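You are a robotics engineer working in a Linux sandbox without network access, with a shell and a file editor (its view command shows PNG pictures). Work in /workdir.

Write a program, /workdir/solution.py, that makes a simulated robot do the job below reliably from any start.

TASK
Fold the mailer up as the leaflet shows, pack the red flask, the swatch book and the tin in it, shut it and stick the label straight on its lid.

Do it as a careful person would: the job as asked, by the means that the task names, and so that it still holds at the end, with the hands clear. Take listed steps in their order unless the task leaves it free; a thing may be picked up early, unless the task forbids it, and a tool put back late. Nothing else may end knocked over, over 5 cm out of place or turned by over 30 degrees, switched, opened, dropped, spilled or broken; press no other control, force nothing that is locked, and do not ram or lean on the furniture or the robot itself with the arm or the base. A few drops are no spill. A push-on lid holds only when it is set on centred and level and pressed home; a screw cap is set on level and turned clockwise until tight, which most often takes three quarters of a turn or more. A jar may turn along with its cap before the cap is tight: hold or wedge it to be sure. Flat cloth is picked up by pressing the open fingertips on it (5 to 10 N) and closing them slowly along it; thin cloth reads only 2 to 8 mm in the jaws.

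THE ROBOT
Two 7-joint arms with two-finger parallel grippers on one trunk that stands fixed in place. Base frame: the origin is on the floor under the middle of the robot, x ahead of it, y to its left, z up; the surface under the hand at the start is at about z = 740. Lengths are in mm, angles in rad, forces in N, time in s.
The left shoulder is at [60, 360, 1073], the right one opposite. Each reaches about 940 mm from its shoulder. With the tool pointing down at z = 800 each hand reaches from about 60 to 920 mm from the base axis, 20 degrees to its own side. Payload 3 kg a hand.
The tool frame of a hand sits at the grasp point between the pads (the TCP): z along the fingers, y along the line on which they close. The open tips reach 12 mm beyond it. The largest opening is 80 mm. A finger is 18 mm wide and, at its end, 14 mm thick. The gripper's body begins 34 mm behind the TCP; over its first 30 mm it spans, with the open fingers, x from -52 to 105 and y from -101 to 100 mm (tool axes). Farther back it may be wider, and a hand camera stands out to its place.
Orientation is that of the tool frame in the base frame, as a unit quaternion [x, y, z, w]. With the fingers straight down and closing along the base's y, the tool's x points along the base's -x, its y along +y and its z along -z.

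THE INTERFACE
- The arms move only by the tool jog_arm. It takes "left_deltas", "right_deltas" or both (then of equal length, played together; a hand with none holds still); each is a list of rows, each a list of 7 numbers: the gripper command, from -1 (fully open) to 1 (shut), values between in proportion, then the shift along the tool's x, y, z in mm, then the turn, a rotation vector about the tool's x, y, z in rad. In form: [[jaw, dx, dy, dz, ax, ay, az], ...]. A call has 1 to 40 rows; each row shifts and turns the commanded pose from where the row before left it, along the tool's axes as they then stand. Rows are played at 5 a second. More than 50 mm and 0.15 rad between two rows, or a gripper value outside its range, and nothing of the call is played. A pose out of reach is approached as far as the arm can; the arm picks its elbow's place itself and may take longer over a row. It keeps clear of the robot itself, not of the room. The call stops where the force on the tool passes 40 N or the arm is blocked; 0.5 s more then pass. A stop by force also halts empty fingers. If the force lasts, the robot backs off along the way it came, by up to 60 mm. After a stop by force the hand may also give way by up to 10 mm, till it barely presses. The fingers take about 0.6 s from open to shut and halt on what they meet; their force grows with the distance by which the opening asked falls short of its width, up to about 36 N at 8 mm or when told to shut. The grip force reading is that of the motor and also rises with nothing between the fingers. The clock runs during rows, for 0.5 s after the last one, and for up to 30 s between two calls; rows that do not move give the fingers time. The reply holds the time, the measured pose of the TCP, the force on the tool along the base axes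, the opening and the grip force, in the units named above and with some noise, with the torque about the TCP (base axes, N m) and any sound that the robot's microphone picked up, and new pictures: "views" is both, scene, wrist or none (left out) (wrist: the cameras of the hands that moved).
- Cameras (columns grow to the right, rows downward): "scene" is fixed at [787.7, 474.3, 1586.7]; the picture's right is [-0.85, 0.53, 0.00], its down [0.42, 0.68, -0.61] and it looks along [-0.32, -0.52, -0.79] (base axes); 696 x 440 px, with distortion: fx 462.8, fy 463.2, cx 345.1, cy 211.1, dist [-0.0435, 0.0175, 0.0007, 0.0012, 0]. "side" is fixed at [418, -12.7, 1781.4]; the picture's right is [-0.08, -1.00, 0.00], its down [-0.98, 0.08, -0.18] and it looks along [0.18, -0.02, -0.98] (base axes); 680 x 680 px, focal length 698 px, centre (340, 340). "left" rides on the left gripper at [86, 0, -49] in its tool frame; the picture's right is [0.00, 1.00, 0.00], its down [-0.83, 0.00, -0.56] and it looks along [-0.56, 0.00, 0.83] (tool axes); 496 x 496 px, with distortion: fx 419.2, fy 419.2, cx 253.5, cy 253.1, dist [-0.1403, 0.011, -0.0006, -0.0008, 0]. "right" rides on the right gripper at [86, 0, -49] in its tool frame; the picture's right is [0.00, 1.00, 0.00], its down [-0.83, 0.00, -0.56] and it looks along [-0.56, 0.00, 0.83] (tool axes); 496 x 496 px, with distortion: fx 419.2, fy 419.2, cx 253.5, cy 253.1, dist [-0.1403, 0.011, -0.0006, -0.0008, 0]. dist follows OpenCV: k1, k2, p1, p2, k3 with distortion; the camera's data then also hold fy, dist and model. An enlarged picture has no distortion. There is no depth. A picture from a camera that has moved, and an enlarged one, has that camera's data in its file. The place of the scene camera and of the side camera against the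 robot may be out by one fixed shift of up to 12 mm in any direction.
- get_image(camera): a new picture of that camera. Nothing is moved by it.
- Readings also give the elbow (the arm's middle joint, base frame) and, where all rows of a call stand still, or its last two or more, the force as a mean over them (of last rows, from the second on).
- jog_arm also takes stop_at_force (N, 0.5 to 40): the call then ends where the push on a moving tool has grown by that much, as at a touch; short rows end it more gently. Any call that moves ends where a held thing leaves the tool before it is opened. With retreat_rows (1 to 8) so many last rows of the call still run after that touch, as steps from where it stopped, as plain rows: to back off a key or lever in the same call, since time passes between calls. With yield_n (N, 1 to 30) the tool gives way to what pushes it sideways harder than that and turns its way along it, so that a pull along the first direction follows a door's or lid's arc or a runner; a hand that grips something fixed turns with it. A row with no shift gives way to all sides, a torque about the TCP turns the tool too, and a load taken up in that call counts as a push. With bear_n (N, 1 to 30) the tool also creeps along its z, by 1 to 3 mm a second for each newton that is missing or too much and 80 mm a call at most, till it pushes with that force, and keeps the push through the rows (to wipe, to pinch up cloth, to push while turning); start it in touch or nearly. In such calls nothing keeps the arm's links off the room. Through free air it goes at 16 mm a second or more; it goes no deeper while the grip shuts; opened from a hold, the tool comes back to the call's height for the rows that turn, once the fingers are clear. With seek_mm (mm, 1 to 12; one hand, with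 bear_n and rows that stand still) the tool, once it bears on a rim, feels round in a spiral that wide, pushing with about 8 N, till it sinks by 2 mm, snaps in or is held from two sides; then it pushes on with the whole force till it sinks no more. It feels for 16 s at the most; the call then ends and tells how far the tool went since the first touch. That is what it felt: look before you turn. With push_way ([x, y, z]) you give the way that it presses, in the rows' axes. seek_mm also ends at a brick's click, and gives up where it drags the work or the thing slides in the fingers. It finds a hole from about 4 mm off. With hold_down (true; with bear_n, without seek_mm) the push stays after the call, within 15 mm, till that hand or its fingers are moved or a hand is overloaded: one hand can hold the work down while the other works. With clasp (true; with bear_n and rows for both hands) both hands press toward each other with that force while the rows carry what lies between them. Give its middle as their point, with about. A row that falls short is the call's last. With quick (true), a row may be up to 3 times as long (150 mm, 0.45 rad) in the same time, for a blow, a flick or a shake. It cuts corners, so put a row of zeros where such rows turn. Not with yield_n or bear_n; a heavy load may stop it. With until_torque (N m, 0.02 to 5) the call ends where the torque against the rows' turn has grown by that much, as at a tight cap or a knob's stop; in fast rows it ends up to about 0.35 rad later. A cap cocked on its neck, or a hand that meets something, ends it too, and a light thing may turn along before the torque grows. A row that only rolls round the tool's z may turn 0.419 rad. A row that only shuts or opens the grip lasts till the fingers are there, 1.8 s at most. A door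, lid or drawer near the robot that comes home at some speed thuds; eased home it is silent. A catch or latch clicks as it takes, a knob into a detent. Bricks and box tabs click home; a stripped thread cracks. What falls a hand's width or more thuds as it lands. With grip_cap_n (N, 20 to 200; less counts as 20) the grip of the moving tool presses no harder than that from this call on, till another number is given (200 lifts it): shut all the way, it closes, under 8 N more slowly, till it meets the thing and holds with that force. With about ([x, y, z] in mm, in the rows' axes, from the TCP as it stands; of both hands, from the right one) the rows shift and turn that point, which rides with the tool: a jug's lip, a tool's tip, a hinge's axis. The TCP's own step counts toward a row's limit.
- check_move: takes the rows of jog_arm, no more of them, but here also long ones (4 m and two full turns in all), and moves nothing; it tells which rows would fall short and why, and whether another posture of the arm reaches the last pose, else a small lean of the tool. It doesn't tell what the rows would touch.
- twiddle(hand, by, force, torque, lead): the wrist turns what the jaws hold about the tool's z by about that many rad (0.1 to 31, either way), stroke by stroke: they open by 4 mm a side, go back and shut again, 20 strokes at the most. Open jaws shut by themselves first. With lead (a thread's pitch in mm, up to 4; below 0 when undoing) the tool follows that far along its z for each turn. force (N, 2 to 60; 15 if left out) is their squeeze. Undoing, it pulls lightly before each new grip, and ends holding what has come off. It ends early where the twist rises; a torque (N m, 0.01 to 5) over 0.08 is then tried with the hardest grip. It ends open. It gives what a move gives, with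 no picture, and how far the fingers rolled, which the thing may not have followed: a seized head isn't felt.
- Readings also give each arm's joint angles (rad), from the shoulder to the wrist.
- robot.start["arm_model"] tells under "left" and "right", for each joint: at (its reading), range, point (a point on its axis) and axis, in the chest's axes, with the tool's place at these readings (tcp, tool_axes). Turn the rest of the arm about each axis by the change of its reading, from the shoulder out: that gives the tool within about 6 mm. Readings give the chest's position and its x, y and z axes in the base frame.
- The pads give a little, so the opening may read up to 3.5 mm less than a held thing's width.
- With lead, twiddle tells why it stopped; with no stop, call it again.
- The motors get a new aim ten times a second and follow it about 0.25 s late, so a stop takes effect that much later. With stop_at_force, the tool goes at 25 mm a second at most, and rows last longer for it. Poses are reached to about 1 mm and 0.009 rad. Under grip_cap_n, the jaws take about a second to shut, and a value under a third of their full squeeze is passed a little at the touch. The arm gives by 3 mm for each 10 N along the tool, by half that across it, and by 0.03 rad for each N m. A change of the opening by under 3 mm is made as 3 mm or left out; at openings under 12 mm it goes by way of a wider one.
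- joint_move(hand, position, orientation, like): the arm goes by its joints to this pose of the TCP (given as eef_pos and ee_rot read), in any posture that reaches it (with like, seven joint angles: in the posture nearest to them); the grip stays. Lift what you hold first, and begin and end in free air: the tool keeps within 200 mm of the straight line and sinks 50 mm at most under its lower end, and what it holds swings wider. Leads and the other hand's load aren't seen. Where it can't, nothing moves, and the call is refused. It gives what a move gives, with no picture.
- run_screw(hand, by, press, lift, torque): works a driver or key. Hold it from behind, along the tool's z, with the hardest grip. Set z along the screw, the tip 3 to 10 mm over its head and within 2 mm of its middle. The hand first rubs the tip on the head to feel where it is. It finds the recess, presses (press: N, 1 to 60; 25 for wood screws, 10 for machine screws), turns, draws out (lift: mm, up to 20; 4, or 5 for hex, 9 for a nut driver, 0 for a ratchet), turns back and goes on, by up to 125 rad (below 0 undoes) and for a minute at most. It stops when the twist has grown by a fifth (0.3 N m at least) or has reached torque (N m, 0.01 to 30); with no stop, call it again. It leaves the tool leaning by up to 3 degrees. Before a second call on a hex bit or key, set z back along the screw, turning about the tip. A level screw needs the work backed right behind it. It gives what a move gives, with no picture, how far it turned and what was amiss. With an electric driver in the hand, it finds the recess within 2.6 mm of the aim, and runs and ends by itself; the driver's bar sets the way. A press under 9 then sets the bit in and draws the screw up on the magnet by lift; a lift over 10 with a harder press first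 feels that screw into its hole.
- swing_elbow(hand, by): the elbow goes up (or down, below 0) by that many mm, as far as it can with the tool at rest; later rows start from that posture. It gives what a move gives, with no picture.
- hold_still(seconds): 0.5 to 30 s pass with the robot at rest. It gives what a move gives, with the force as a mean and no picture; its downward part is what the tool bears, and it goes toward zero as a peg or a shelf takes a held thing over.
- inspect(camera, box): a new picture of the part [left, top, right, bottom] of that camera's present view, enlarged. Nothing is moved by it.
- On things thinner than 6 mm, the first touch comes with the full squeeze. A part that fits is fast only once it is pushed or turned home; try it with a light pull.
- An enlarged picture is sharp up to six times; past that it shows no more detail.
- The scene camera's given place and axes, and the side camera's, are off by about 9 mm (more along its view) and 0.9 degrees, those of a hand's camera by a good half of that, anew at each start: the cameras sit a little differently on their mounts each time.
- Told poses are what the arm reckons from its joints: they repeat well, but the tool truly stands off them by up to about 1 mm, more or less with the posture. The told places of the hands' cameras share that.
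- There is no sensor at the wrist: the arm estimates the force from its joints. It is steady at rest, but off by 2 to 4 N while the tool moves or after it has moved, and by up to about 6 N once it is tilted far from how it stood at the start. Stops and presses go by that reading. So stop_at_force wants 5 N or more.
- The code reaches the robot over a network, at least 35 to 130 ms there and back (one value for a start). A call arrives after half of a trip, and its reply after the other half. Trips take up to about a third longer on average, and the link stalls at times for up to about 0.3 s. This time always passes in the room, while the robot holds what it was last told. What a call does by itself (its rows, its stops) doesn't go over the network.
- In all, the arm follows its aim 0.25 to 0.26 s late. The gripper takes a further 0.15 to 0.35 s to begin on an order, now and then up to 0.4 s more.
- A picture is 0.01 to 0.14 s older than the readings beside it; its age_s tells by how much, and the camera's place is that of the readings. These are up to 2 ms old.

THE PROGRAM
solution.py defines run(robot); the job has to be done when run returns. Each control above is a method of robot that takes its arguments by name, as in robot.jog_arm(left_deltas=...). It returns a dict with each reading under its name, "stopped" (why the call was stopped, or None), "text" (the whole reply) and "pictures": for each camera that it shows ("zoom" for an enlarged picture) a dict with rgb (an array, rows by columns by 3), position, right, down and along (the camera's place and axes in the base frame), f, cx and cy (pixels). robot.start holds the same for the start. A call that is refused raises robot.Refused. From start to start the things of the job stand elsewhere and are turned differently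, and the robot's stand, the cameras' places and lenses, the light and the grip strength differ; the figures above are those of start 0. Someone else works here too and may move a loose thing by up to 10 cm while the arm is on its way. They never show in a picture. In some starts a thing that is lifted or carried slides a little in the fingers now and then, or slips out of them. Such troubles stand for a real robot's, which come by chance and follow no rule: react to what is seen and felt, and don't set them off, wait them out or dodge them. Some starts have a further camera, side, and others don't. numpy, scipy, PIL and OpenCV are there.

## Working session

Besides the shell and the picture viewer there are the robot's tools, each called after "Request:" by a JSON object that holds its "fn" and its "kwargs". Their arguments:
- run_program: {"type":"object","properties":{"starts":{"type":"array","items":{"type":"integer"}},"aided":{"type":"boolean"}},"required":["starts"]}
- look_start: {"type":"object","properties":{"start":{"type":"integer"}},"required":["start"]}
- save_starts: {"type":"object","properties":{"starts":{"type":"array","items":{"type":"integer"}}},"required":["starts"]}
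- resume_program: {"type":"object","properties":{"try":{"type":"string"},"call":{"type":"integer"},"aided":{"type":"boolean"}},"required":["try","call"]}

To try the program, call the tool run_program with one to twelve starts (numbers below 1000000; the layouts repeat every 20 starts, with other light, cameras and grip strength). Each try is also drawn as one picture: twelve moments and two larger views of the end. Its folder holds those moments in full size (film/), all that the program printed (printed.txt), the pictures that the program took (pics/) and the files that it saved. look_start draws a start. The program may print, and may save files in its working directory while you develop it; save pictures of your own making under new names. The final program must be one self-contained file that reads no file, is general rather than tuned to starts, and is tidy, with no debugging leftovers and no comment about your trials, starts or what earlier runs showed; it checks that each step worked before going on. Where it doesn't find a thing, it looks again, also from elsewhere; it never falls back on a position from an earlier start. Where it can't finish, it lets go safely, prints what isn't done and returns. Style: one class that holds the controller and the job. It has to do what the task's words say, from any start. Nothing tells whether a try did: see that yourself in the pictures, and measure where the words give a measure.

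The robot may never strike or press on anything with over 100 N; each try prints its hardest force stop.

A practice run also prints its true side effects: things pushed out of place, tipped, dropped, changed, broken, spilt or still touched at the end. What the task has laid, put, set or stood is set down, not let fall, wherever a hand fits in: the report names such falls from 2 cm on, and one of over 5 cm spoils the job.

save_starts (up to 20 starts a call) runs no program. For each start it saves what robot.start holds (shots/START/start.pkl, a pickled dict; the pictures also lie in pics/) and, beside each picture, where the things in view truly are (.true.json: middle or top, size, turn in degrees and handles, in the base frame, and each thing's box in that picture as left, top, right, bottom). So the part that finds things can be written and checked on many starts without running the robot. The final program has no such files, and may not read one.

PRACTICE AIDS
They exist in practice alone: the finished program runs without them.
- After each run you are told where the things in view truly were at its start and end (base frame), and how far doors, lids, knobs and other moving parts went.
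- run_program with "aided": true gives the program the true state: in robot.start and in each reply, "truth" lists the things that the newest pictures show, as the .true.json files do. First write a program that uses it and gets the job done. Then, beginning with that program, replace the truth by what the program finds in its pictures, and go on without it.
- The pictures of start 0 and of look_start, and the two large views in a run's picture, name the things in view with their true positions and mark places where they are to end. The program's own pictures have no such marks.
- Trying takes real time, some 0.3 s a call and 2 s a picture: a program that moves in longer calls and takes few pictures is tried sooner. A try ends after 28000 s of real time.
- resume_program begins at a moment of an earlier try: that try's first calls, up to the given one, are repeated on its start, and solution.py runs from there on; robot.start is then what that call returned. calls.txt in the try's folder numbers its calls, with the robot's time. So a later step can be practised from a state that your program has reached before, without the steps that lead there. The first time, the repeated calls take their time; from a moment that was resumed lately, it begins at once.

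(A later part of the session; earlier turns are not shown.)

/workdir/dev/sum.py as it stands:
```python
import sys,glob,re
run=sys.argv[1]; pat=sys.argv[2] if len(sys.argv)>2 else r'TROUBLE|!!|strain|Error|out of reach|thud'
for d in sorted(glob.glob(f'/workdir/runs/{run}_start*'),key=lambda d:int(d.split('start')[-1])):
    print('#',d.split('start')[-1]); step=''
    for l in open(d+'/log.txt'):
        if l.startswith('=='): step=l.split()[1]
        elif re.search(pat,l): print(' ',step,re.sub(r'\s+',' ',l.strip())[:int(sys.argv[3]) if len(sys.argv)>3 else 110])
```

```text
truly, at the start (base frame, mm): mailer middle [364.0, -5.0, 741.0], turned -105.0 degrees; red flask middle [509.0, 312.0, 749.0], turned -167.0 degrees; mailer inside top [368.0, -6.0, 743.0], turned -105.0 degrees; swatch book middle [512.0, 443.0, 748.0], turned 175.0 degrees; tin middle [400.0, 291.0, 749.0], turned 143.0 degrees; label middle [537.0, -234.0, 815.0], turned -121.0 degrees; mailer tuck flap middle [601.0, -69.0, 741.0], turned to -0.0 degrees (shut 90.0, open 0.0); mailer lid middle [525.0, -49.0, 741.0], turned to -0.0 degrees (shut 90.0, open 0.0); mailer left lid wing middle [553.0, 50.0, 741.0], turned to 0.0 degrees (shut 90.0, open 0.0); mailer leaflet middle [805.0, 114.0, 873.0], turned -85.0 degrees; mailer right lid wing middle [499.0, -147.0, 741.0], turned to 0.0 degrees (shut 90.0, open 0.0); mailer back wall middle [446.0, -27.0, 741.0], turned to -0.0 degrees (shut 90.0, open 0.0); mailer left inner wall middle [412.0, 171.0, 741.0], turned to 0.0 degrees (shut 90.0, open 0.0); label feeder middle [575.0, -257.0, 777.0], turned -121.0 degrees; mailer left back ear middle [474.0, 84.0, 741.0], turned to 0.0 degrees (shut 90.0, open 0.0); mailer left wall top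 middle [404.0, 142.0, 741.0], turned to 0.0 degrees (shut 90.0, open 0.0)
truly, at the end (base frame, mm): mailer middle [497.0, -41.0, 741.0], turned -83.0 degrees; red flask middle [657.0, 421.0, 749.0], turned 90.0 degrees; mailer inside top [501.0, -40.0, 743.0], turned -83.0 degrees; swatch book middle [512.0, 443.0, 748.0], turned 175.0 degrees; tin middle [400.0, 291.0, 749.0], turned 143.0 degrees; label middle [537.0, -234.0, 815.0], turned -121.0 degrees; white plug middle [514.0, -620.0, 747.0], turned -90.0 degrees; white plug middle [514.0, -670.0, 747.0], turned -90.0 degrees; white lead middle [385.0, -645.0, 743.0]; label feeder middle [575.0, -257.0, 777.0], turned -121.0 degrees; case cover middle [363.0, 750.0, 788.0], turned -90.0 degrees; long divider middle [610.0, 750.0, 768.0], turned -90.0 degrees; mailer right lid wing middle [579.0, -134.0, 851.0], turned to 0.1 degrees (shut 90.0, open 0.0); mailer right wall top middle [508.0, -130.0, 797.0], turned to 87.1 degrees (shut 90.0, open 0.0); mailer right front ear middle [476.0, -134.0, 768.0], turned to 89.5 degrees (shut 90.0, open 0.0)
truly, parts that move: mailer tuck flap turns from 90 (shut) to 0 (open) degrees: -0 at the start, -1 to 5.2 on the way, 0.7 at the end; mailer lid turns from 90 (shut) to 0 (open) degrees: -0 at the start, -35.9 to 35.1 on the way, -13.8 at the end; mailer left lid wing turns from 90 (shut) to 0 (open) degrees: 0 at the start, 0 to 0.2 on the way, 0.1 at the end; mailer right lid wing turns from 90 (shut) to 0 (open) degrees: 0 at the start, 0 to 0.2 on the way, 0.1 at the end; mailer back wall turns from 90 (shut) to 0 (open) degrees: -0 at the start, -0 to 145.1 on the way, 89.8 at the end; mailer left inner wall turns from 90 (shut) to 0 (open) degrees: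 0 at the start, 0 to 100.7 on the way, 96.8 at the end; mailer left back ear turns from 90 (shut) to 0 (open) degrees: 0 at the start, -24.5 to 139.1 on the way, 89.5 at the end; mailer left wall top turns from 90 (shut) to 0 (open) degrees: 0 at the start, 0 to 99.1 on the way, 82.3 at the end
Not done: the right wing, the left wing and the tuck, packing the red flask, packing the swatch book, packing the tin, shutting the lid, taking the label, laying the label, pressing the label

start 17: the program ran to its end; ended at 851 s after 413 calls; force stops 3, the hardest at 41 N; side effects: none; picture: runs/101_start17/film.png
truly, at the start (base frame, mm): mailer middle [417.0, -7.0, 741.0], turned -108.0 degrees; red flask middle [538.0, 257.0, 749.0], turned -94.0 degrees; mailer inside top [421.0, -8.0, 743.0], turned -108.0 degrees; swatch book middle [334.0, 380.0, 748.0], turned -27.0 degrees; tin middle [549.0, 364.0, 749.0], turned -99.0 degrees; label middle [553.0, -294.0, 815.0], turned -108.0 degrees; mailer right lid wing middle [544.0, -156.0, 741.0], turned to 0.0 degrees (shut 90.0, open 0.0); mailer right back ear middle [460.0, -142.0, 741.0], turned to 0.0 degrees (shut 90.0, open 0.0); mailer lid middle [575.0, -59.0, 741.0], turned to -0.0 degrees (shut 90.0, open 0.0); mailer back wall middle [497.0, -33.0, 741.0], turned to -0.0 degrees (shut 90.0, open 0.0); label feeder middle [596.0, -308.0, 777.0], turned -108.0 degrees; mailer right outer wall middle [379.0, -122.0, 741.0], turned to -0.0 degrees (shut 90.0, open 0.0); mailer right wall top middle [369.0, -151.0, 741.0], turned to 0.0 degrees (shut 90.0, open 0.0); mailer tuck flap middle [650.0, -84.0, 741.0], turned to -0.0 degrees (shut 90.0, open 0.0); mailer left inner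 wall middle [475.0, 166.0, 741.0], turned to 0.0 degrees (shut 90.0, open 0.0); mailer right inner wall middle [360.0, -180.0, 741.0], turned to 0.0 degrees (shut 90.0, open 0.0)
truly, at the end (base frame, mm): mailer middle [463.0, -65.0, 741.0], turned -83.0 degrees; red flask middle [598.0, 286.0, 749.0], turned -90.0 degrees; mailer inside top [467.0, -65.0, 743.0], turned -83.0 degrees; swatch book middle [334.0, 380.0, 748.0], turned -27.0 degrees; tin middle [586.0, 375.0, 749.0], turned -99.0 degrees; label middle [554.0, -293.0, 815.0], turned -108.0 degrees; white plug middle [514.0, -620.0, 747.0], turned -90.0 degrees; white plug middle [514.0, -670.0, 747.0], turned -90.0 degrees; white lead middle [385.0, -645.0, 743.0]; label feeder middle [596.0, -307.0, 777.0], turned -108.0 degrees; mailer right lid wing middle [545.0, -158.0, 851.0], turned to 0.3 degrees (shut 90.0, open 0.0); mailer right wall top middle [474.0, -155.0, 797.0], turned to 79.0 degrees (shut 90.0, open 0.0); mailer right outer wall middle [475.0, -158.0, 769.0], turned to 89.6 degrees (shut 90.0, open 0.0); mailer right front ear middle [443.0, -159.0, 768.0], turned to 89.5 degrees (shut 90.0, open 0.0); mailer right inner wall middle [474.0, -151.0, 771.0], turned to 100.1 degrees (shut 90.0, open 0.0); mailer right back ear middle [506.0, -151.0, 768.0], turned to 89.5 degrees (shut 90.0, open 0.0)
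truly, parts that move: mailer right lid wing turns from 90 (shut) to 0 (open) degrees: 0 at the start, 0 to 0.4 on the way, 0.3 at the end; mailer right back ear turns from 90 (shut) to 0 (open) degrees: 0 at the start, -27.1 to 139.4 on the way, 89.5 at the end; mailer lid turns from 90 (shut) to 0 (open) degrees: -0 at the start, -37.5 to 41.4 on the way, -13.5 at the end; mailer back wall turns from 90 (shut) to 0 (open) degrees: -0 at the start, -0 to 146 on the way, 89.7 at the end; mailer right outer wall turns from 90 (shut) to 0 (open) degrees: -0 at the start, -0 to 90.5 on the way, 89.6 at the end; mailer right wall top turns from 90 (shut) to 0 (open) degrees: 0 at the start, 0 to 81.1 on the way, 79 at the end; mailer tuck flap turns from 90 (shut) to 0 (open) degrees: -0 at the start, -1.2 to 5.6 on the way, 0.3 at the end; mailer left inner wall turns from 90 (shut) to 0 (open) degrees: 0 at the start, 0 to 108.9 on the way, 98.2 at the end
Not done: the right wing, the left wing and the tuck, packing the red flask, packing the swatch book, packing the tin, shutting the lid, taking the label, laying the label, pressing the label

start 18: the simulator could not run this start; take another
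```

```bash
cd /workdir; python dev/sum.py 101
```

```text
# 3
  2 ~[94] left hand out of reach, approached as far as the arm can: row 4 (row 4: joint 5, 6 at its end (1 is at t
  2 [94] t=177 TROUBLE a pose is out of reach l:[-56 -58 236] F[0 1 0] o40 | fr=81 err [-1.7 1. 0. ]
  2 ~[96] left hand out of reach, approached as far as the arm can: row 1 (row 1: joint 5, 6 at its end (1 is at t
  2 ~[98] left hand out of reach, approached as far as the arm can: row 1 (row 1: joint 5, 6 at its end (1 is at t
  4 !![251] stopped in row 2 (right hand): the held thing left the tool; the commanded pose is now the measured on
  4 !![252] stopped in row 1 (right hand): the held thing left the tool; the commanded pose is now the measured on
  4 !![260] stopped in row 6 (right hand): the held thing left the tool; the commanded pose is now the measured on
  4 !![288] stopped in row 7 (right hand): the held thing left the tool; the commanded pose is now the measured on
  4 !![291] stopped in row 4 (right hand): the held thing left the tool; the commanded pose is now the measured on
  5 !![340] stopped in row 5 (left hand): the held thing left the tool; the commanded pose is now the measured one
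  5 !![347] stopped in row 4 (left hand): the held thing left the tool; the commanded pose is now the measured one
  12 !![517] stopped in row 12 (right hand): the force on the tool passed its limit at 40 N (the readings are from 
  12 [517] t=1055 TROUBLE stopped in row 12 (right hand): the force on the tool passed its limit at 40 N ( l:[-101 
  12 !![545] stopped in row 12 (right hand): the force on the tool passed its limit at 42 N (the readings are from 
  12 [545] t=1105 TROUBLE stopped in row 12 (right hand): the force on the tool passed its limit at 42 N ( l:[-101 
# 4
  3 [148] t=294 TROUBLE the tin isn't in the fingers l:[-159 133 19] F[0 1 0] o0 | rbe=-11 lbe=-11 ba=84 fr=71 li=
  3 [178] t=337 TROUBLE not found: tin | rbe=-7 lbe=-7 ba=75 fr=71 li=-16 tu=2 err [ 14.1 -100.8 4.3]
  3 [181] t=342 TROUBLE not found: tin | rbe=-7 lbe=-7 ba=75 fr=71 li=-16 tu=2 err [ 14.1 -100.8 4.3]
  3 [196] t=359 TROUBLE the mailer isn't seen as expected | rbe=-7 lbe=-7 ba=75 fr=71 li=-16 tu=2 err [ 14.1 -100.
# 6
  4 !![223] stopped in row 5 (right hand): the held thing left the tool; the commanded pose is now the measured on
  4 !![226] stopped in row 3 (right hand): the held thing left the tool; the commanded pose is now the measured on
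  4 !![229] stopped in row 3 (right hand): the held thing left the tool; the commanded pose is now the measured on
  5 !![288] stopped in row 3 (left hand): the held thing left the tool; the commanded pose is now the measured one
  5 !![290] stopped in row 3 (left hand): the held thing left the tool; the commanded pose is now the measured one
  5 !![301] stopped in row 7 (left hand): the held thing left the tool; the commanded pose is now the measured one
  11 [444] t=926 TROUBLE the tin isn't in the fingers l:[-402 -70 19] F[1 0 2] o0 | rbe=90 rwi=95 ba=90 rwa=90 li=-
  11 !![472] stopped in row 21 (left hand): the held thing left the tool; the commanded pose is now the measured on
  11 [472] t=972 TROUBLE stopped in row 21 (left hand): the held thing left the tool; the commanded pose l:[-343 -6
# 8
  2 ~[136] right hand out of reach, approached as far as the arm can: row 1 (row 1: the arm would meet the robot's
  2 ~[137] right hand out of reach, approached as far as the arm can: row 1 (row 1: the arm would meet the robot's
  2 ~[138] right hand out of reach, approached as far as the arm can: row 1 (row 1: the arm would meet the robot's
  2 ~[139] right hand out of reach, approached as far as the arm can: row 1 (row 1: the arm would meet the robot's
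  2 ~[140] right hand out of reach, approached as far as the arm can: row 1 (row 1: the arm would meet the robot's
  2 [140] t=263 TROUBLE a path is out of reach l:[ 0 232 68] F[ 1 2 -1] o0 r:[ 0 -60 141] F[ 1 0 -2] o80 | rbe=-10
  2 ~[143] right hand out of reach, approached as far as the arm can: row 1 (row 1: the arm would meet the robot's
  2 ~[144] right hand out of reach, approached as far as the arm can: row 1 (row 1: the arm would meet the robot's
  2 ~[145] right hand out of reach, approached as far as the arm can: row 1 (row 1: the arm would meet the robot's
  2 ~[146] right hand out of reach, approached as far as the arm can: row 1 (row 1: the arm would meet the robot's
  2 ~[147] right hand out of reach, approached as far as the arm can: row 1 (row 1: the arm would meet the robot's
  2 ~[149] right hand out of reach, approached as far as the arm can: row 1 (row 1: the arm would meet the robot's
  2 ~[150] right hand out of reach, approached as far as the arm can: row 1 (row 1: the arm would meet the robot's
  2 ~[151] right hand out of reach, approached as far as the arm can: row 1 (row 1: the arm would meet the robot's
  2 ~[152] right hand out of reach, approached as far as the arm can: row 1 (row 1: the arm would meet the robot's
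  2 ~[153] right hand out of reach, approached as far as the arm can: row 1 (row 1: the arm would meet the robot's
  2 ~[154] right hand out of reach, approached as far as the arm can: row 1 (row 1: the arm would meet the robot's
  2 ~[155] right hand out of reach, approached as far as the arm can: row 1 (row 1: the arm would meet the robot's
  2 ~[156] right hand out of reach, approached as far as the arm can: row 1 (row 1: the arm would meet the robot's
  2 ~[157] right hand out of reach, approached as far as the arm can: row 1 (row 1: the arm would meet the robot's
  2 ~[158] right hand out of reach, approached as far as the arm can: row 1 (row 1: the arm would meet the robot's
  2 ~[161] right hand out of reach, approached as far as the arm can: row 1 (row 1: the arm would meet the robot's
  2 ~[162] right hand out of reach, approached as far as the arm can: row 1 (row 1: the arm would meet the robot's
  2 ~[163] right hand out of reach, approached as far as the arm can: row 1 (row 1: the arm would meet the robot's
  2 ~[164] right hand out of reach, approached as far as the arm can: row 1 (row 1: the arm would meet the robot's
  2 ~[165] right hand out of reach, approached as far as the arm can: row 1 (row 1: the arm would meet the robot's
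  2 ~[166] right hand out of reach, approached as far as the arm can: row 1 (row 1: the arm would meet the robot's
  2 ~[167] right hand out of reach, approached as far as the arm can: row 1 (row 1: the arm would meet the robot's
  2 ~[168] right hand out of reach, approached as far as the arm can: row 1 (row 1: the arm would meet the robot's
  2 ~[169] right hand out of reach, approached as far as the arm can: row 1 (row 1: the arm would meet the robot's
  2 ~[170] right hand out of reach, approached as far as the arm can: row 1 (row 1: the arm would meet the robot's
  2 ~[171] right hand out of reach, approached as far as the arm can: row 1 (row 1: the arm would meet the robot's
  2 ~[172] right hand out of reach, approached as far as the arm can: row 1 (row 1: the arm would meet the robot's
  2 ~[173] right hand out of reach, approached as far as the arm can: row 1 (row 1: the arm would meet the robot's
  2 ~[174] right hand out of reach, approached as far as the arm can: row 1 (row 1: the arm would meet the robot's
  2 ~[175] right hand out of reach, approached as far as the arm can: row 1 (row 1: the arm would meet the robot's
  2 ~[176] right hand out of reach, approached as far as the arm can: row 1 (row 1: the arm would meet the robot's
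  2 ~[177] right hand out of reach, approached as far as the arm can: row 1 (row 1: the arm would meet the robot's
  2 ~[178] right hand out of reach, approached as far as the arm can: row 1 (row 1: the arm would meet the robot's
  2 ~[179] right hand out of reach, approached as far as the arm can: row 1 (row 1: the arm would meet the robot's
  2 ~[180] right hand out of reach, approached as far as the arm can: row 1 (row 1: the arm would meet the robot's
  2 ~[181] right hand out of reach, approached as far as the arm can: row 1 (row 1: the arm would meet the robot's
  2 ~[182] right hand out of reach, approached as far as the arm can: row 1 (row 1: the arm would meet the robot's
  2 ~[183] right hand out of reach, approached as far as the arm can: row 1 (row 1: the arm would meet the robot's
  2 ~[184] right hand out of reach, approached as far as the arm can: row 1 (row 1: the arm would meet the robot's
  2 ~[185] right hand out of reach, approached as far as the arm can: row 1 (row 1: the arm would meet the robot's
  2 [185] t=302 TROUBLE a path is out of reach r:[ 0 -60 141] F[2 2 0] o80 | rbe=-10 li=-15 ba=83 lbe=-10 fr=71 er
  2 ~[188] right hand out of reach, approached as far as the arm can: row 1 (row 1: the arm would meet the robot's
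  2 ~[189] right hand out of reach, approached as far as the arm can: row 1 (row 1: the arm would meet the robot's
  2 ~[190] right hand out of reach, approached as far as the arm can: row 1 (row 1: the arm would meet the robot's
  2 ~[191] right hand out of reach, approached as far as the arm can: row 1 (row 1: the arm would meet the robot's
  2 ~[192] right hand out of reach, approached as far as the arm can: row 1 (row 1: the arm would meet the robot's
  2 ~[193] right hand out of reach, approached as far as the arm can: row 1 (row 1: the arm would meet the robot's
  2 ~[194] right hand out of reach, approached as far as the arm can: row 1 (row 1: the arm would meet the robot's
  2 ~[195] right hand out of reach, approached as far as the arm can: row 1 (row 1: the arm would meet the robot's
  2 ~[196] right hand out of reach, approached as far as the arm can: row 1 (row 1: the arm would meet the robot's
  2 ~[197] right hand out of reach, approached as far as the arm can: row 1 (row 1: the arm would meet the robot's
  2 ~[198] right hand out of reach, approached as far as the arm can: row 1 (row 1: the arm would meet the robot's
  2 ~[199] right hand out of reach, approached as far as the arm can: row 1 (row 1: the arm would meet the robot's
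  2 ~[200] right hand out of reach, approached as far as the arm can: row 1 (row 1: the arm would meet the robot's
  2 ~[201] right hand out of reach, approached as far as the arm can: row 1 (row 1: the arm would meet the robot's
  2 ~[202] right hand out of reach, approached as far as the arm can: row 1 (row 1: the arm would meet the robot's
  2 ~[203] right hand out of reach, approached as far as the arm can: row 1 (row 1: the arm would meet the robot's
  2 ~[204] right hand out of reach, approached as far as the arm can: row 1 (row 1: the arm would meet the robot's
  2 ~[205] right hand out of reach, approached as far as the arm can: row 1 (row 1: the arm would meet the robot's
  2 ~[206] right hand out of reach, approached as far as the arm can: row 1 (row 1: the arm would meet the robot's
  2 ~[207] right hand out of reach, approached as far as the arm can: row 1 (row 1: the arm would meet the robot's
  2 ~[208] right hand out of reach, approached as far as the arm can: row 1 (row 1: the arm would meet the robot's
  2 ~[209] right hand out of reach, approached as far as the arm can: row 1 (row 1: the arm would meet the robot's
  2 ~[210] right hand out of reach, approached as far as the arm can: row 1 (row 1: the arm would meet the robot's
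  2 ~[211] right hand out of reach, approached as far as the arm can: row 1 (row 1: the arm would meet the robot's
  2 ~[212] right hand out of reach, approached as far as the arm can: row 1 (row 1: the arm would meet the robot's
  2 ~[213] right hand out of reach, approached as far as the arm can: row 1 (row 1: the arm would meet the robot's
  2 ~[214] right hand out of reach, approached as far as the arm can: row 1 (row 1: the arm would meet the robot's
  2 ~[215] right hand out of reach, approached as far as the arm can: row 1 (row 1: the arm would meet the robot's
  2 ~[216] right hand out of reach, approached as far as the arm can: row 1 (row 1: the arm would meet the robot's
  2 ~[217] right hand out of reach, approached as far as the arm can: row 1 (row 1: the arm would meet the robot's
  2 ~[218] right hand out of reach, approached as far as the arm can: row 1 (row 1: the arm would meet the robot's
  2 ~[219] right hand out of reach, approached as far as the arm can: row 1 (row 1: the arm would meet the robot's
  2 ~[220] right hand out of reach, approached as far as the arm can: row 1 (row 1: the arm would meet the robot's
  2 ~[221] right hand out of reach, approached as far as the arm can: row 1 (row 1: the arm would meet the robot's
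  2 ~[222] right hand out of reach, approached as far as the arm can: row 1 (row 1: the arm would meet the robot's
  2 ~[224] right hand out of reach, approached as far as the arm can: row 1 (row 1: the arm would meet the robot's
  2 ~[225] right hand out of reach, approached as far as the arm can: row 1 (row 1: the arm would meet the robot's
  2 ~[226] right hand out of reach, approached as far as the arm can: row 1 (row 1: the arm would meet the robot's
  2 ~[227] right hand out of reach, approached as far as the arm can: row 1 (row 1: the arm would meet the robot's
  2 ~[228] right hand out of reach, approached as far as the arm can: row 1 (row 1: the arm would meet the robot's
  2 ~[229] right hand out of reach, approached as far as the arm can: row 1 (row 1: the arm would meet the robot's
  2 ~[230] right hand out of reach, approached as far as the arm can: row 1 (row 1: the arm would meet the robot's
  2 ~[231] right hand out of reach, approached as far as the arm can: row 1 (row 1: the arm would meet the robot's
  2 ~[232] right hand out of reach, approached as far as the arm can: row 1 (row 1: the arm would meet the robot's
  2 ~[233] right hand out of reach, approached as far as the arm can: row 1 (row 1: the arm would meet the robot's
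  2 ~[234] right hand out of reach, approached as far as the arm can: row 1 (row 1: the arm would meet the robot's
  2 ~[235] right hand out of reach, approached as far as the arm can: row 1 (row 1: the arm would meet the robot's
  2 ~[236] right hand out of reach, approached as far as the arm can: row 1 (row 1: the arm would meet the robot's
  2 ~[237] right hand out of reach, approached as far as the arm can: row 1 (row 1: the arm would meet the robot's
  2 ~[238] right hand out of reach, approached as far as the arm can: row 1 (row 1: the arm would meet the robot's
  2 ~[239] right hand out of reach, approached as far as the arm can: row 1 (row 1: the arm would meet the robot's
  2 ~[240] right hand out of reach, approached as far as the arm can: row 1 (row 1: the arm would meet the robot's
  2 ~[241] right hand out of reach, approached as far as the arm can: row 1 (row 1: the arm would meet the robot's
  2 ~[242] right hand out of reach, approached as far as the arm can: row 1 (row 1: the arm would meet the robot's
  2 ~[243] right hand out of reach, approached as far as the arm can: row 1 (row 1: the arm would meet the robot's
  2 ~[244] right hand out of reach, approached as far as the arm can: row 1 (row 1: the arm would meet the robot's
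  2 ~[245] right hand out of reach, approached as far as the arm can: row 1 (row 1: the arm would meet the robot's
  2 ~[246] right hand out of reach, approached as far as the arm can: row 1 (row 1: the arm would meet the robot's
  2 ~[247] right hand out of reach, approached as far as the arm can: row 1 (row 1: the arm would meet the robot's
  2 ~[248] right hand out of reach, approached as far as the arm can: row 1 (row 1: the arm would meet the robot's
  2 ~[249] right hand out of reach, approached as far as the arm can: row 1 (row 1: the arm would meet the robot's
  2 ~[250] right hand out of reach, approached as far as the arm can: row 1 (row 1: the arm would meet the robot's
  2 ~[251] right hand out of reach, approached as far as the arm can: row 1 (row 1: the arm would meet the robot's
  2 ~[252] right hand out of reach, approached as far as the arm can: row 1 (row 1: the arm would meet the robot's
  2 ~[253] right hand out of reach, approached as far as the arm can: row 1 (row 1: the arm would meet the robot's
  2 ~[254] right hand out of reach, approached as far as the arm can: row 1 (row 1: the arm would meet the robot's
  2 ~[255] right hand out of reach, approached as far as the arm can: row 1 (row 1: the arm would meet the robot's
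  2 ~[256] right hand out of reach, approached as far as the arm can: row 1 (row 1: the arm would meet the robot's
  2 ~[257] right hand out of reach, approached as far as the arm can: row 1 (row 1: the arm would meet the robot's
  2 ~[258] right hand out of reach, approached as far as the arm can: row 1 (row 1: the arm would meet the robot's
# 9
  2 ~[95] left hand out of reach, approached as far as the arm can: row 4 (row 4: joint 5, 6 at its end (1 is at t
  2 [95] t=185 TROUBLE a pose is out of reach l:[-55 -58 234] F[-1 1 -1] o40 | fr=80 err [-0.1 2.8 0. ]
  2 ~[97] left hand out of reach, approached as far as the arm can: row 1 (row 1: joint 5, 6 at its end (1 is at t
  2 ~[99] left hand out of reach, approached as far as the arm can: row 1 (row 1: joint 5, 6 at its end (1 is at t
  4 !![234] stopped in row 3 (right hand): the held thing left the tool; the commanded pose is now the measured on
  5 !![328] stopped in row 7 (left hand): the held thing left the tool; the commanded pose is now the measured one
  7 !![368] stopped in row 5 (right hand): the force on the tool passed its limit at 40 N (the readings are from a
  7 [368] t=769 TROUBLE stopped in row 5 (right hand): the force on the tool passed its limit at 40 N (t l:[ -5 88
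  7 !![390] stopped in row 5 (right hand): the force on the tool passed its limit at 40 N (the readings are from a
  7 [390] t=804 TROUBLE stopped in row 5 (right hand): the force on the tool passed its limit at 40 N (t l:[ -5 88
# 11
  1 [45] t=75 TROUBLE nothing is felt where it is expected l:[ -28 -174 7] F[-1 1 2] o80 r:[-29 47 18] F[ 4 -2 19]
  1 [82] t=128 TROUBLE nothing is felt where it is expected l:[ -28 -174 7] F[-1 0 3] o80 r:[-29 46 18] F[ 6 -1 19
# 12
  4 !![265] stopped in row 4 (right hand): the held thing left the tool; the commanded pose is now the measured on
  4 !![276] stopped in row 8 (right hand): the held thing left the tool; the commanded pose is now the measured on
  4 [288] t=620 TROUBLE the right side didn't latch l:[-57 -58 37] F[-1 -1 1] o3 r:[ 89 -1 110] F[-1 1 0] o34 | rb
  4 !![321] stopped in row 3 (right hand): the held thing left the tool; the commanded pose is now the measured on
  4 !![323] stopped in row 3 (right hand): the held thing left the tool; the commanded pose is now the measured on
  4 !![325] stopped in row 3 (right hand): the held thing left the tool; the commanded pose is now the measured on
  4 !![327] stopped in row 3 (right hand): the held thing left the tool; the commanded pose is now the measured on
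  4 !![330] stopped in row 3 (right hand): the held thing left the tool; the commanded pose is now the measured on
  4 !![332] stopped in row 10 (right hand): the held thing left the tool; the commanded pose is now the measured o
  4 !![339] stopped in row 7 (right hand): the held thing left the tool; the commanded pose is now the measured on
  5 !![405] stopped in row 3 (left hand): the held thing left the tool; the commanded pose is now the measured one
  14 !![621] stopped in row 9 (right hand): the force on the tool passed its limit at 40 N (the readings are from a
  14 [621] t=1283 TROUBLE stopped in row 9 (right hand): the force on the tool passed its limit at 40 N (t r:[ 18 -
  14 !![633] stopped in row 3 (right hand): the force on the tool passed its limit at 40 N (the readings are from a
  14 [633] t=1304 TROUBLE stopped in row 3 (right hand): the force on the tool passed its limit at 40 N (t r:[ 22 -
# 13
  1 [58] t=106 TROUBLE nothing is felt where it is expected l:[ 26 -174 9] F[1 1 1] o80 r:[28 47 18] F[ 3 -3 20] o
  1 [95] t=164 TROUBLE nothing is felt where it is expected l:[ 26 -174 8] F[0 0 0] o80 r:[27 47 18] F[ 5 0 18] o8
# 15
  1 [50] t=90 TROUBLE nothing is felt where it is expected l:[ 28 -172 12] F[1 0 1] o80 r:[28 46 17] F[ 3 -2 25] o
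  1 [94] t=163 TROUBLE nothing is felt where it is expected l:[ 28 -172 12] F[1 1 0] o80 r:[28 46 17] F[ 4 -2 23] 
# 16
  1 [43] t=73 TROUBLE nothing is felt where it is expected l:[ 28 -172 12] F[-1 1 -1] o80 r:[28 47 18] F[ 6 -4 24]
  4 !![275] stopped in row 8 (right hand): the held thing left the tool; the commanded pose is now the measured on
  5 !![330] stopped in row 3 (left hand): the held thing left the tool; the commanded pose is now the measured one
  7 !![370] stopped in row 5 (right hand): the force on the tool passed its limit at 40 N (the readings are from a
  7 [370] t=763 TROUBLE stopped in row 5 (right hand): the force on the tool passed its limit at 40 N (t l:[ -5 87
  7 !![392] stopped in row 5 (right hand): the force on the tool passed its limit at 40 N (the readings are from a
  7 [392] t=798 TROUBLE stopped in row 5 (right hand): the force on the tool passed its limit at 40 N (t l:[ -5 87
# 17
  2 !![113] stopped in row 2 (left hand): the force on the tool passed its limit at 40 N (the readings are from af
  2 [113] t=209 TROUBLE stopped in row 2 (left hand): the force on the tool passed its limit at 40 N (th l:[ 0 292
  4 !![268] stopped in row 3 (right hand): the held thing left the tool; the commanded pose is now the measured on
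  4 !![270] stopped in row 3 (right hand): the held thing left the tool; the commanded pose is now the measured on
  4 !![272] stopped in row 3 (right hand): the held thing left the tool; the commanded pose is now the measured on
  4 !![274] stopped in row 3 (right hand): the held thing left the tool; the commanded pose is now the measured on
  4 !![277] stopped in row 3 (right hand): the held thing left the tool; the commanded pose is now the measured on
  4 !![285] stopped in row 7 (right hand): the held thing left the tool; the commanded pose is now the measured on
  4 !![292] stopped in row 4 (right hand): the held thing left the tool; the commanded pose is now the measured on
  5 !![337] stopped in row 3 (left hand): the held thing left the tool; the commanded pose is now the measured one
  5 !![341] stopped in row 3 (left hand): the held thing left the tool; the commanded pose is now the measured one
  5 !![344] stopped in row 3 (left hand): the held thing left the tool; the commanded pose is now the measured one
  7 !![382] stopped in row 5 (right hand): the force on the tool passed its limit at 41 N (the readings are from a
  7 [382] t=799 TROUBLE stopped in row 5 (right hand): the force on the tool passed its limit at 41 N (t l:[ -4 87
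  7 !![404] stopped in row 5 (right hand): the force on the tool passed its limit at 40 N (the readings are from a
  7 [404] t=836 TROUBLE stopped in row 5 (right hand): the force on the tool passed its limit at 40 N (t l:[ -5 88
# 18
  4 !![237] stopped in row 3 (right hand): the held thing left the tool; the commanded pose is now the measured on
  4 !![241] stopped in row 3 (right hand): the held thing left the tool; the commanded pose is now the measured on
  4 !![244] stopped in row 4 (right hand): the held thing left the tool; the commanded pose is now the measured on
  4 !![252] stopped in row 7 (right hand): the held thing left the tool; the commanded pose is now the measured on
  4 [300] t=634 TROUBLE the right side didn't latch l:[-55 -59 37] F[ 0 0 -1] o3 r:[ 90 -1 109] F[ 1 -1 -1] o34 | 
  4 !![339] stopped in row 3 (right hand): the held thing left the tool; the commanded pose is now the measured on
  4 !![348] stopped in row 7 (right hand): the held thing left the tool; the commanded pose is now the measured on
  5 !![421] stopped in row 4 (left hand): the held thing left the tool; the commanded pose is now the measured one
  10 !![534] stopped in row 5 (left hand): the held thing left the tool; the commanded pose is now the measured one
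  10 [534] t=1105 TROUBLE stopped in row 5 (left hand): the held thing left the tool; the commanded pose i l:[-339 
  11 !![580] stopped in row 5 (left hand): the held thing left the tool; the commanded pose is now the measured one
  11 [580] t=1181 TROUBLE stopped in row 5 (left hand): the held thing left the tool; the commanded pose i l:[-341 
  14 strain[668] right 146 lay_label
```

```bash
cd /workdir; ls; wc -l src/*.py; ls tries 2>/dev/null | tail -20; cat dev/wrapper.py; cat dev/dbg.py
```

```text
dev
log.txt
pics
runs
shots
solution.py
src
start0
tmp
   35 src/10_head.py
   29 src/15_const.py
   94 src/20_geom.py
   68 src/30_model.py
   51 src/35_things.py
   63 src/40_zones.py
  228 src/45_poses.py
  300 src/50_motion.py
  186 src/60_see.py
   87 src/65_things.py
   81 src/70_plan.py
  154 src/75_items.py
  273 src/80_fold.py
  178 src/85_close.py
   46 src/90_job.py
 1873 total
import sys; sys.path.insert(0,'/workdir/dev')
from dbg import *
def run(robot): go(robot)
import sys,os,time,pickle,traceback; sys.path.insert(0,'/workdir/dev')
from core import *
np.set_printoptions(precision=1,suppress=True,linewidth=220)
LOG=open('log.txt','a')
def log(*a): print(*a,file=LOG,flush=True)
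SHORT={'mailer front wall':'front','mailer back wall':'back','mailer lid':'lid','mailer tuck flap':'tuck'}
for h in HANDS:
    for a,b in(('lid wing','wing'),('front ear','front ear'),('back ear','back ear'),('outer wall','wall'),('wall top','top'),('inner wall','lining')): SHORT[f'mailer {h} {a}']=f'{h} {b}'
ab=lambda n:''.join(w[:2] if w in('wing','wall') else w[0] for w in n.split()) if ' ' in n else n[:2]
class Dbg(MailerJob):
    n=0; checks=0; tries=2; verbose=False; first=0; last=99
    def __init__(s,robot):
        super().__init__(robot); s.truth=robot.start.get('truth',[]); s.known={t['name']:t for t in s.truth}; s.kept=[]; s.trace=open('trace.txt','a')
    def call(s,control,**k):
        r=super().call(control,**k); s.n+=1
        for l in r.get('text','').split('\n'):
            if any(w in l for w in('heard','out of reach')): log(f'  ~[{s.n}]',l[:220])
        if r.get('stopped'): log(f'  !![{s.n}]',r['stopped'][:200])
        if r.get('truth'): s.truth=r['truth']; s.known.update({t['name']:t for t in s.truth})
        f=[x for x in traceback.extract_stack() if x.filename.endswith('core.py') and x.name not in('call','move','move_both','work','grip','dwell','snap','travel','attempt','run','go','g','carry')]
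        J={h:s.posture(h) for h in HANDS}
        print(s.line(f'{f[-1].name}:{f[-1].lineno}' if f else '',HANDS),control[:3],'gap',round(s.arm_gap('left',J['left'],J['right'])[0,0]),file=s.trace,flush=True)
        with open('calls.pkl','ab') as o: pickle.dump(dict(n=s.n,control=control,args=k,fn=f[-1].name if f else '',joints={h:J[h][0] for h in J},tools={h:s.measured(h) for h in HANDS},place=s.place.copy(),angles=dict(s.angles),mount=s.mount,tint=s.tint,opening={h:s.state[h+'_opening'] for h in HANDS},true=s.true_angles(),known={n:t for n,t in s.known.items() if n in LOOKS or n=='mailer'},pictures=r.get('pictures')),o)
        return r
    def travel(s,hand,path,opening=None,then=(),frame=np.eye(4)):
        super().travel(hand,path,opening,then,frame)
        d=apart(s.aim[hand],s.measured(hand)); print('   travel',hand,'strain %.0f'%s.strain,'off %.1f %.3f'%d,s.posture(hand)[0],file=s.trace,flush=True)
        if s.strain>120: log(f'  strain[{s.n}] {hand} {s.strain:.0f}',traceback.extract_stack()[-3].name)
    def plan(s,hand,path,then=(),frame=np.eye(4)):
        r=super().plan(hand,path,then,frame)
        if traceback.extract_stack()[-2].line.startswith('postures, first'): s.strain=r[0]
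        return r
    def true_angles(s): return {SHORT[t['name']]:t['now'] for t in s.known.values() if t['name'] in SHORT and 'now' in t}
    def line(s,tag,hands):
        L=s.state; F=on_table(*s.place); m=s.known.get('mailer')
        e=np.r_[(vec(*m['centre'][:2])-s.place[:2])@F[:2,:2],wrap(m['yaw']-s.place[2])] if m else ''
        return ' '.join(map(str,(f"[{s.n}] t={L['t']:.0f} {tag}",*[f"{h[0]}:{(np.linalg.inv(F)@s.measured(h))[:3,3].round().astype(int)} F{(np.array(L[h+'_contact_force'])@F[:3,:3]).round().astype(int)} o{L[h+'_opening']:.0f}" for h in hands if s.measured(h)[2,3]<990],'|',' '.join(f'{ab(k)}={v:.0f}' for k,v in s.true_angles().items() if abs(v)>=2),'err',e)))
    def rep(s,tag,hands=HANDS): log(s.line(tag,hands))
    def fit(s,views,slack,reaches=(12,8,5,3,3),calibrate=False):
        q=super().fit(views,slack,reaches,calibrate); s.q=q; s.views=views
        return q
    def save(s,name,views):
        ims=[]
        for v in views:
            im=np.clip(v['rgb']*170,0,255).astype('uint8'); im[v['hidden']>0]//=2
            for q,e in zip(*s.match_edges(v,s.camera(v),s.place,s.angles,3)[2:]): cv2.circle(im,tuple(q.round().astype(int).tolist()),1,(0,255,0) if abs(e)<1.5 else (255,0,0),-1)
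            ims.append(im[::-1,::-1,::-1])
        cv2.imwrite(f'v{s.n:03d}_{name}.jpg',np.hstack(ims))
    def look(s,*hands,scan=None):
        s.q=-1
        try: super().look(*hands,scan=scan)
        finally:
            T=s.true_angles(); s.rep(f"look q={s.q:.2f} "+' '.join(f'{ab(k)}{s.angles[k]-v:+.0f}' for k,v in T.items() if abs(s.angles[k]-v)>=4),[]); s.save('look',s.views)
    def spot(s,name,view,around,half,lift=0):
        l,p=super().spot(name,view,around,half,lift); t=s.known.get(name)
        if half[0]<200 or l<.7 and (view['hand']=='right')==(name=='label'): log(f'  spot[{s.n}]',name,round(float(l),2),p,t and (p-vec(*t['centre'][:2],t['yaw']))[:2])
        return l,p
    def report(s,trouble):
        s.rep('TROUBLE '+str(trouble)[:80])
        try: cv2.imwrite(f'v{s.n:03d}_trouble.jpg',s.call('get_image',camera='scene')['pictures']['scene']['rgb'][:,:,::-1])
        except Exception as e: log(e)
    def plan_front(s):
        r=super().plan_front(); log('  front',r[:2],r[2][:,0],r[2][:,2]); return r
    def bring(s,goal,*a):
        p=s.place; super().bring(goal,*a); log('  bring',p.round(),'->',goal.round(),s.holder)
    def latch(s,hand):
        n=s.n; super().latch(hand); log('  latch calls',s.n-n,s.clicked)
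    def snap(s,hand):
        v=super().snap(hand)
        if traceback.extract_stack()[-2].name in('on_feeder','press_label','lies_in_box') or s.angles['lid']>80 and s.n>400: cv2.imwrite(f'v{s.n:03d}_snap.jpg',np.clip(v['rgb']*170,0,255).astype('uint8')[::-1,::-1,::-1])
        return v
    def find_edge(s,*a):
        g=super().find_edge(*a); log('  edge',g[1:3,3]); return g
    def plan_back(s):
        t=time.time(); r=super().plan_back(); log('  back',r,round(time.time()-t)); return r
    def put_aside(s,name,spots):
        a=s.things[name]; super().put_aside(name,spots); log('  aside',name,a,s.things[name])
    def steps(s):
        def wrap_(i,n,f,*a):
            def g():
                if not s.troubled: pickle.dump((s.n,{k:getattr(s,k) for k in KEEP}),open(f'state{i}.pkl','wb'))
                log(f'== {i} {n} (call {s.n}, t={s.state["t"]:.0f}, {time.strftime("%H:%M")})'); f(*a)
            return g
        return [(st[0],wrap_(i,*st)) for i,st in enumerate(super().steps())][s.first:s.last+1]
KEEP=('mount','place','angles','tint','things','edge','room','jaws','last_hand','holder','aim','packed','slant')
def go(robot,first=0,last=99,state=None,cls=None):
    b=(cls or Dbg)(robot); b.first,b.last=first,last
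    if state:
        b.n,d=pickle.load(open(state,'rb')); b.__dict__.update(d)
    try: b.run()
    except Exception: log(traceback.format_exc())
    b.rep('END'); log({n:(t['centre'],t['yaw'],t['tilt']) for n,t in b.known.items() if n in LOOKS})
```

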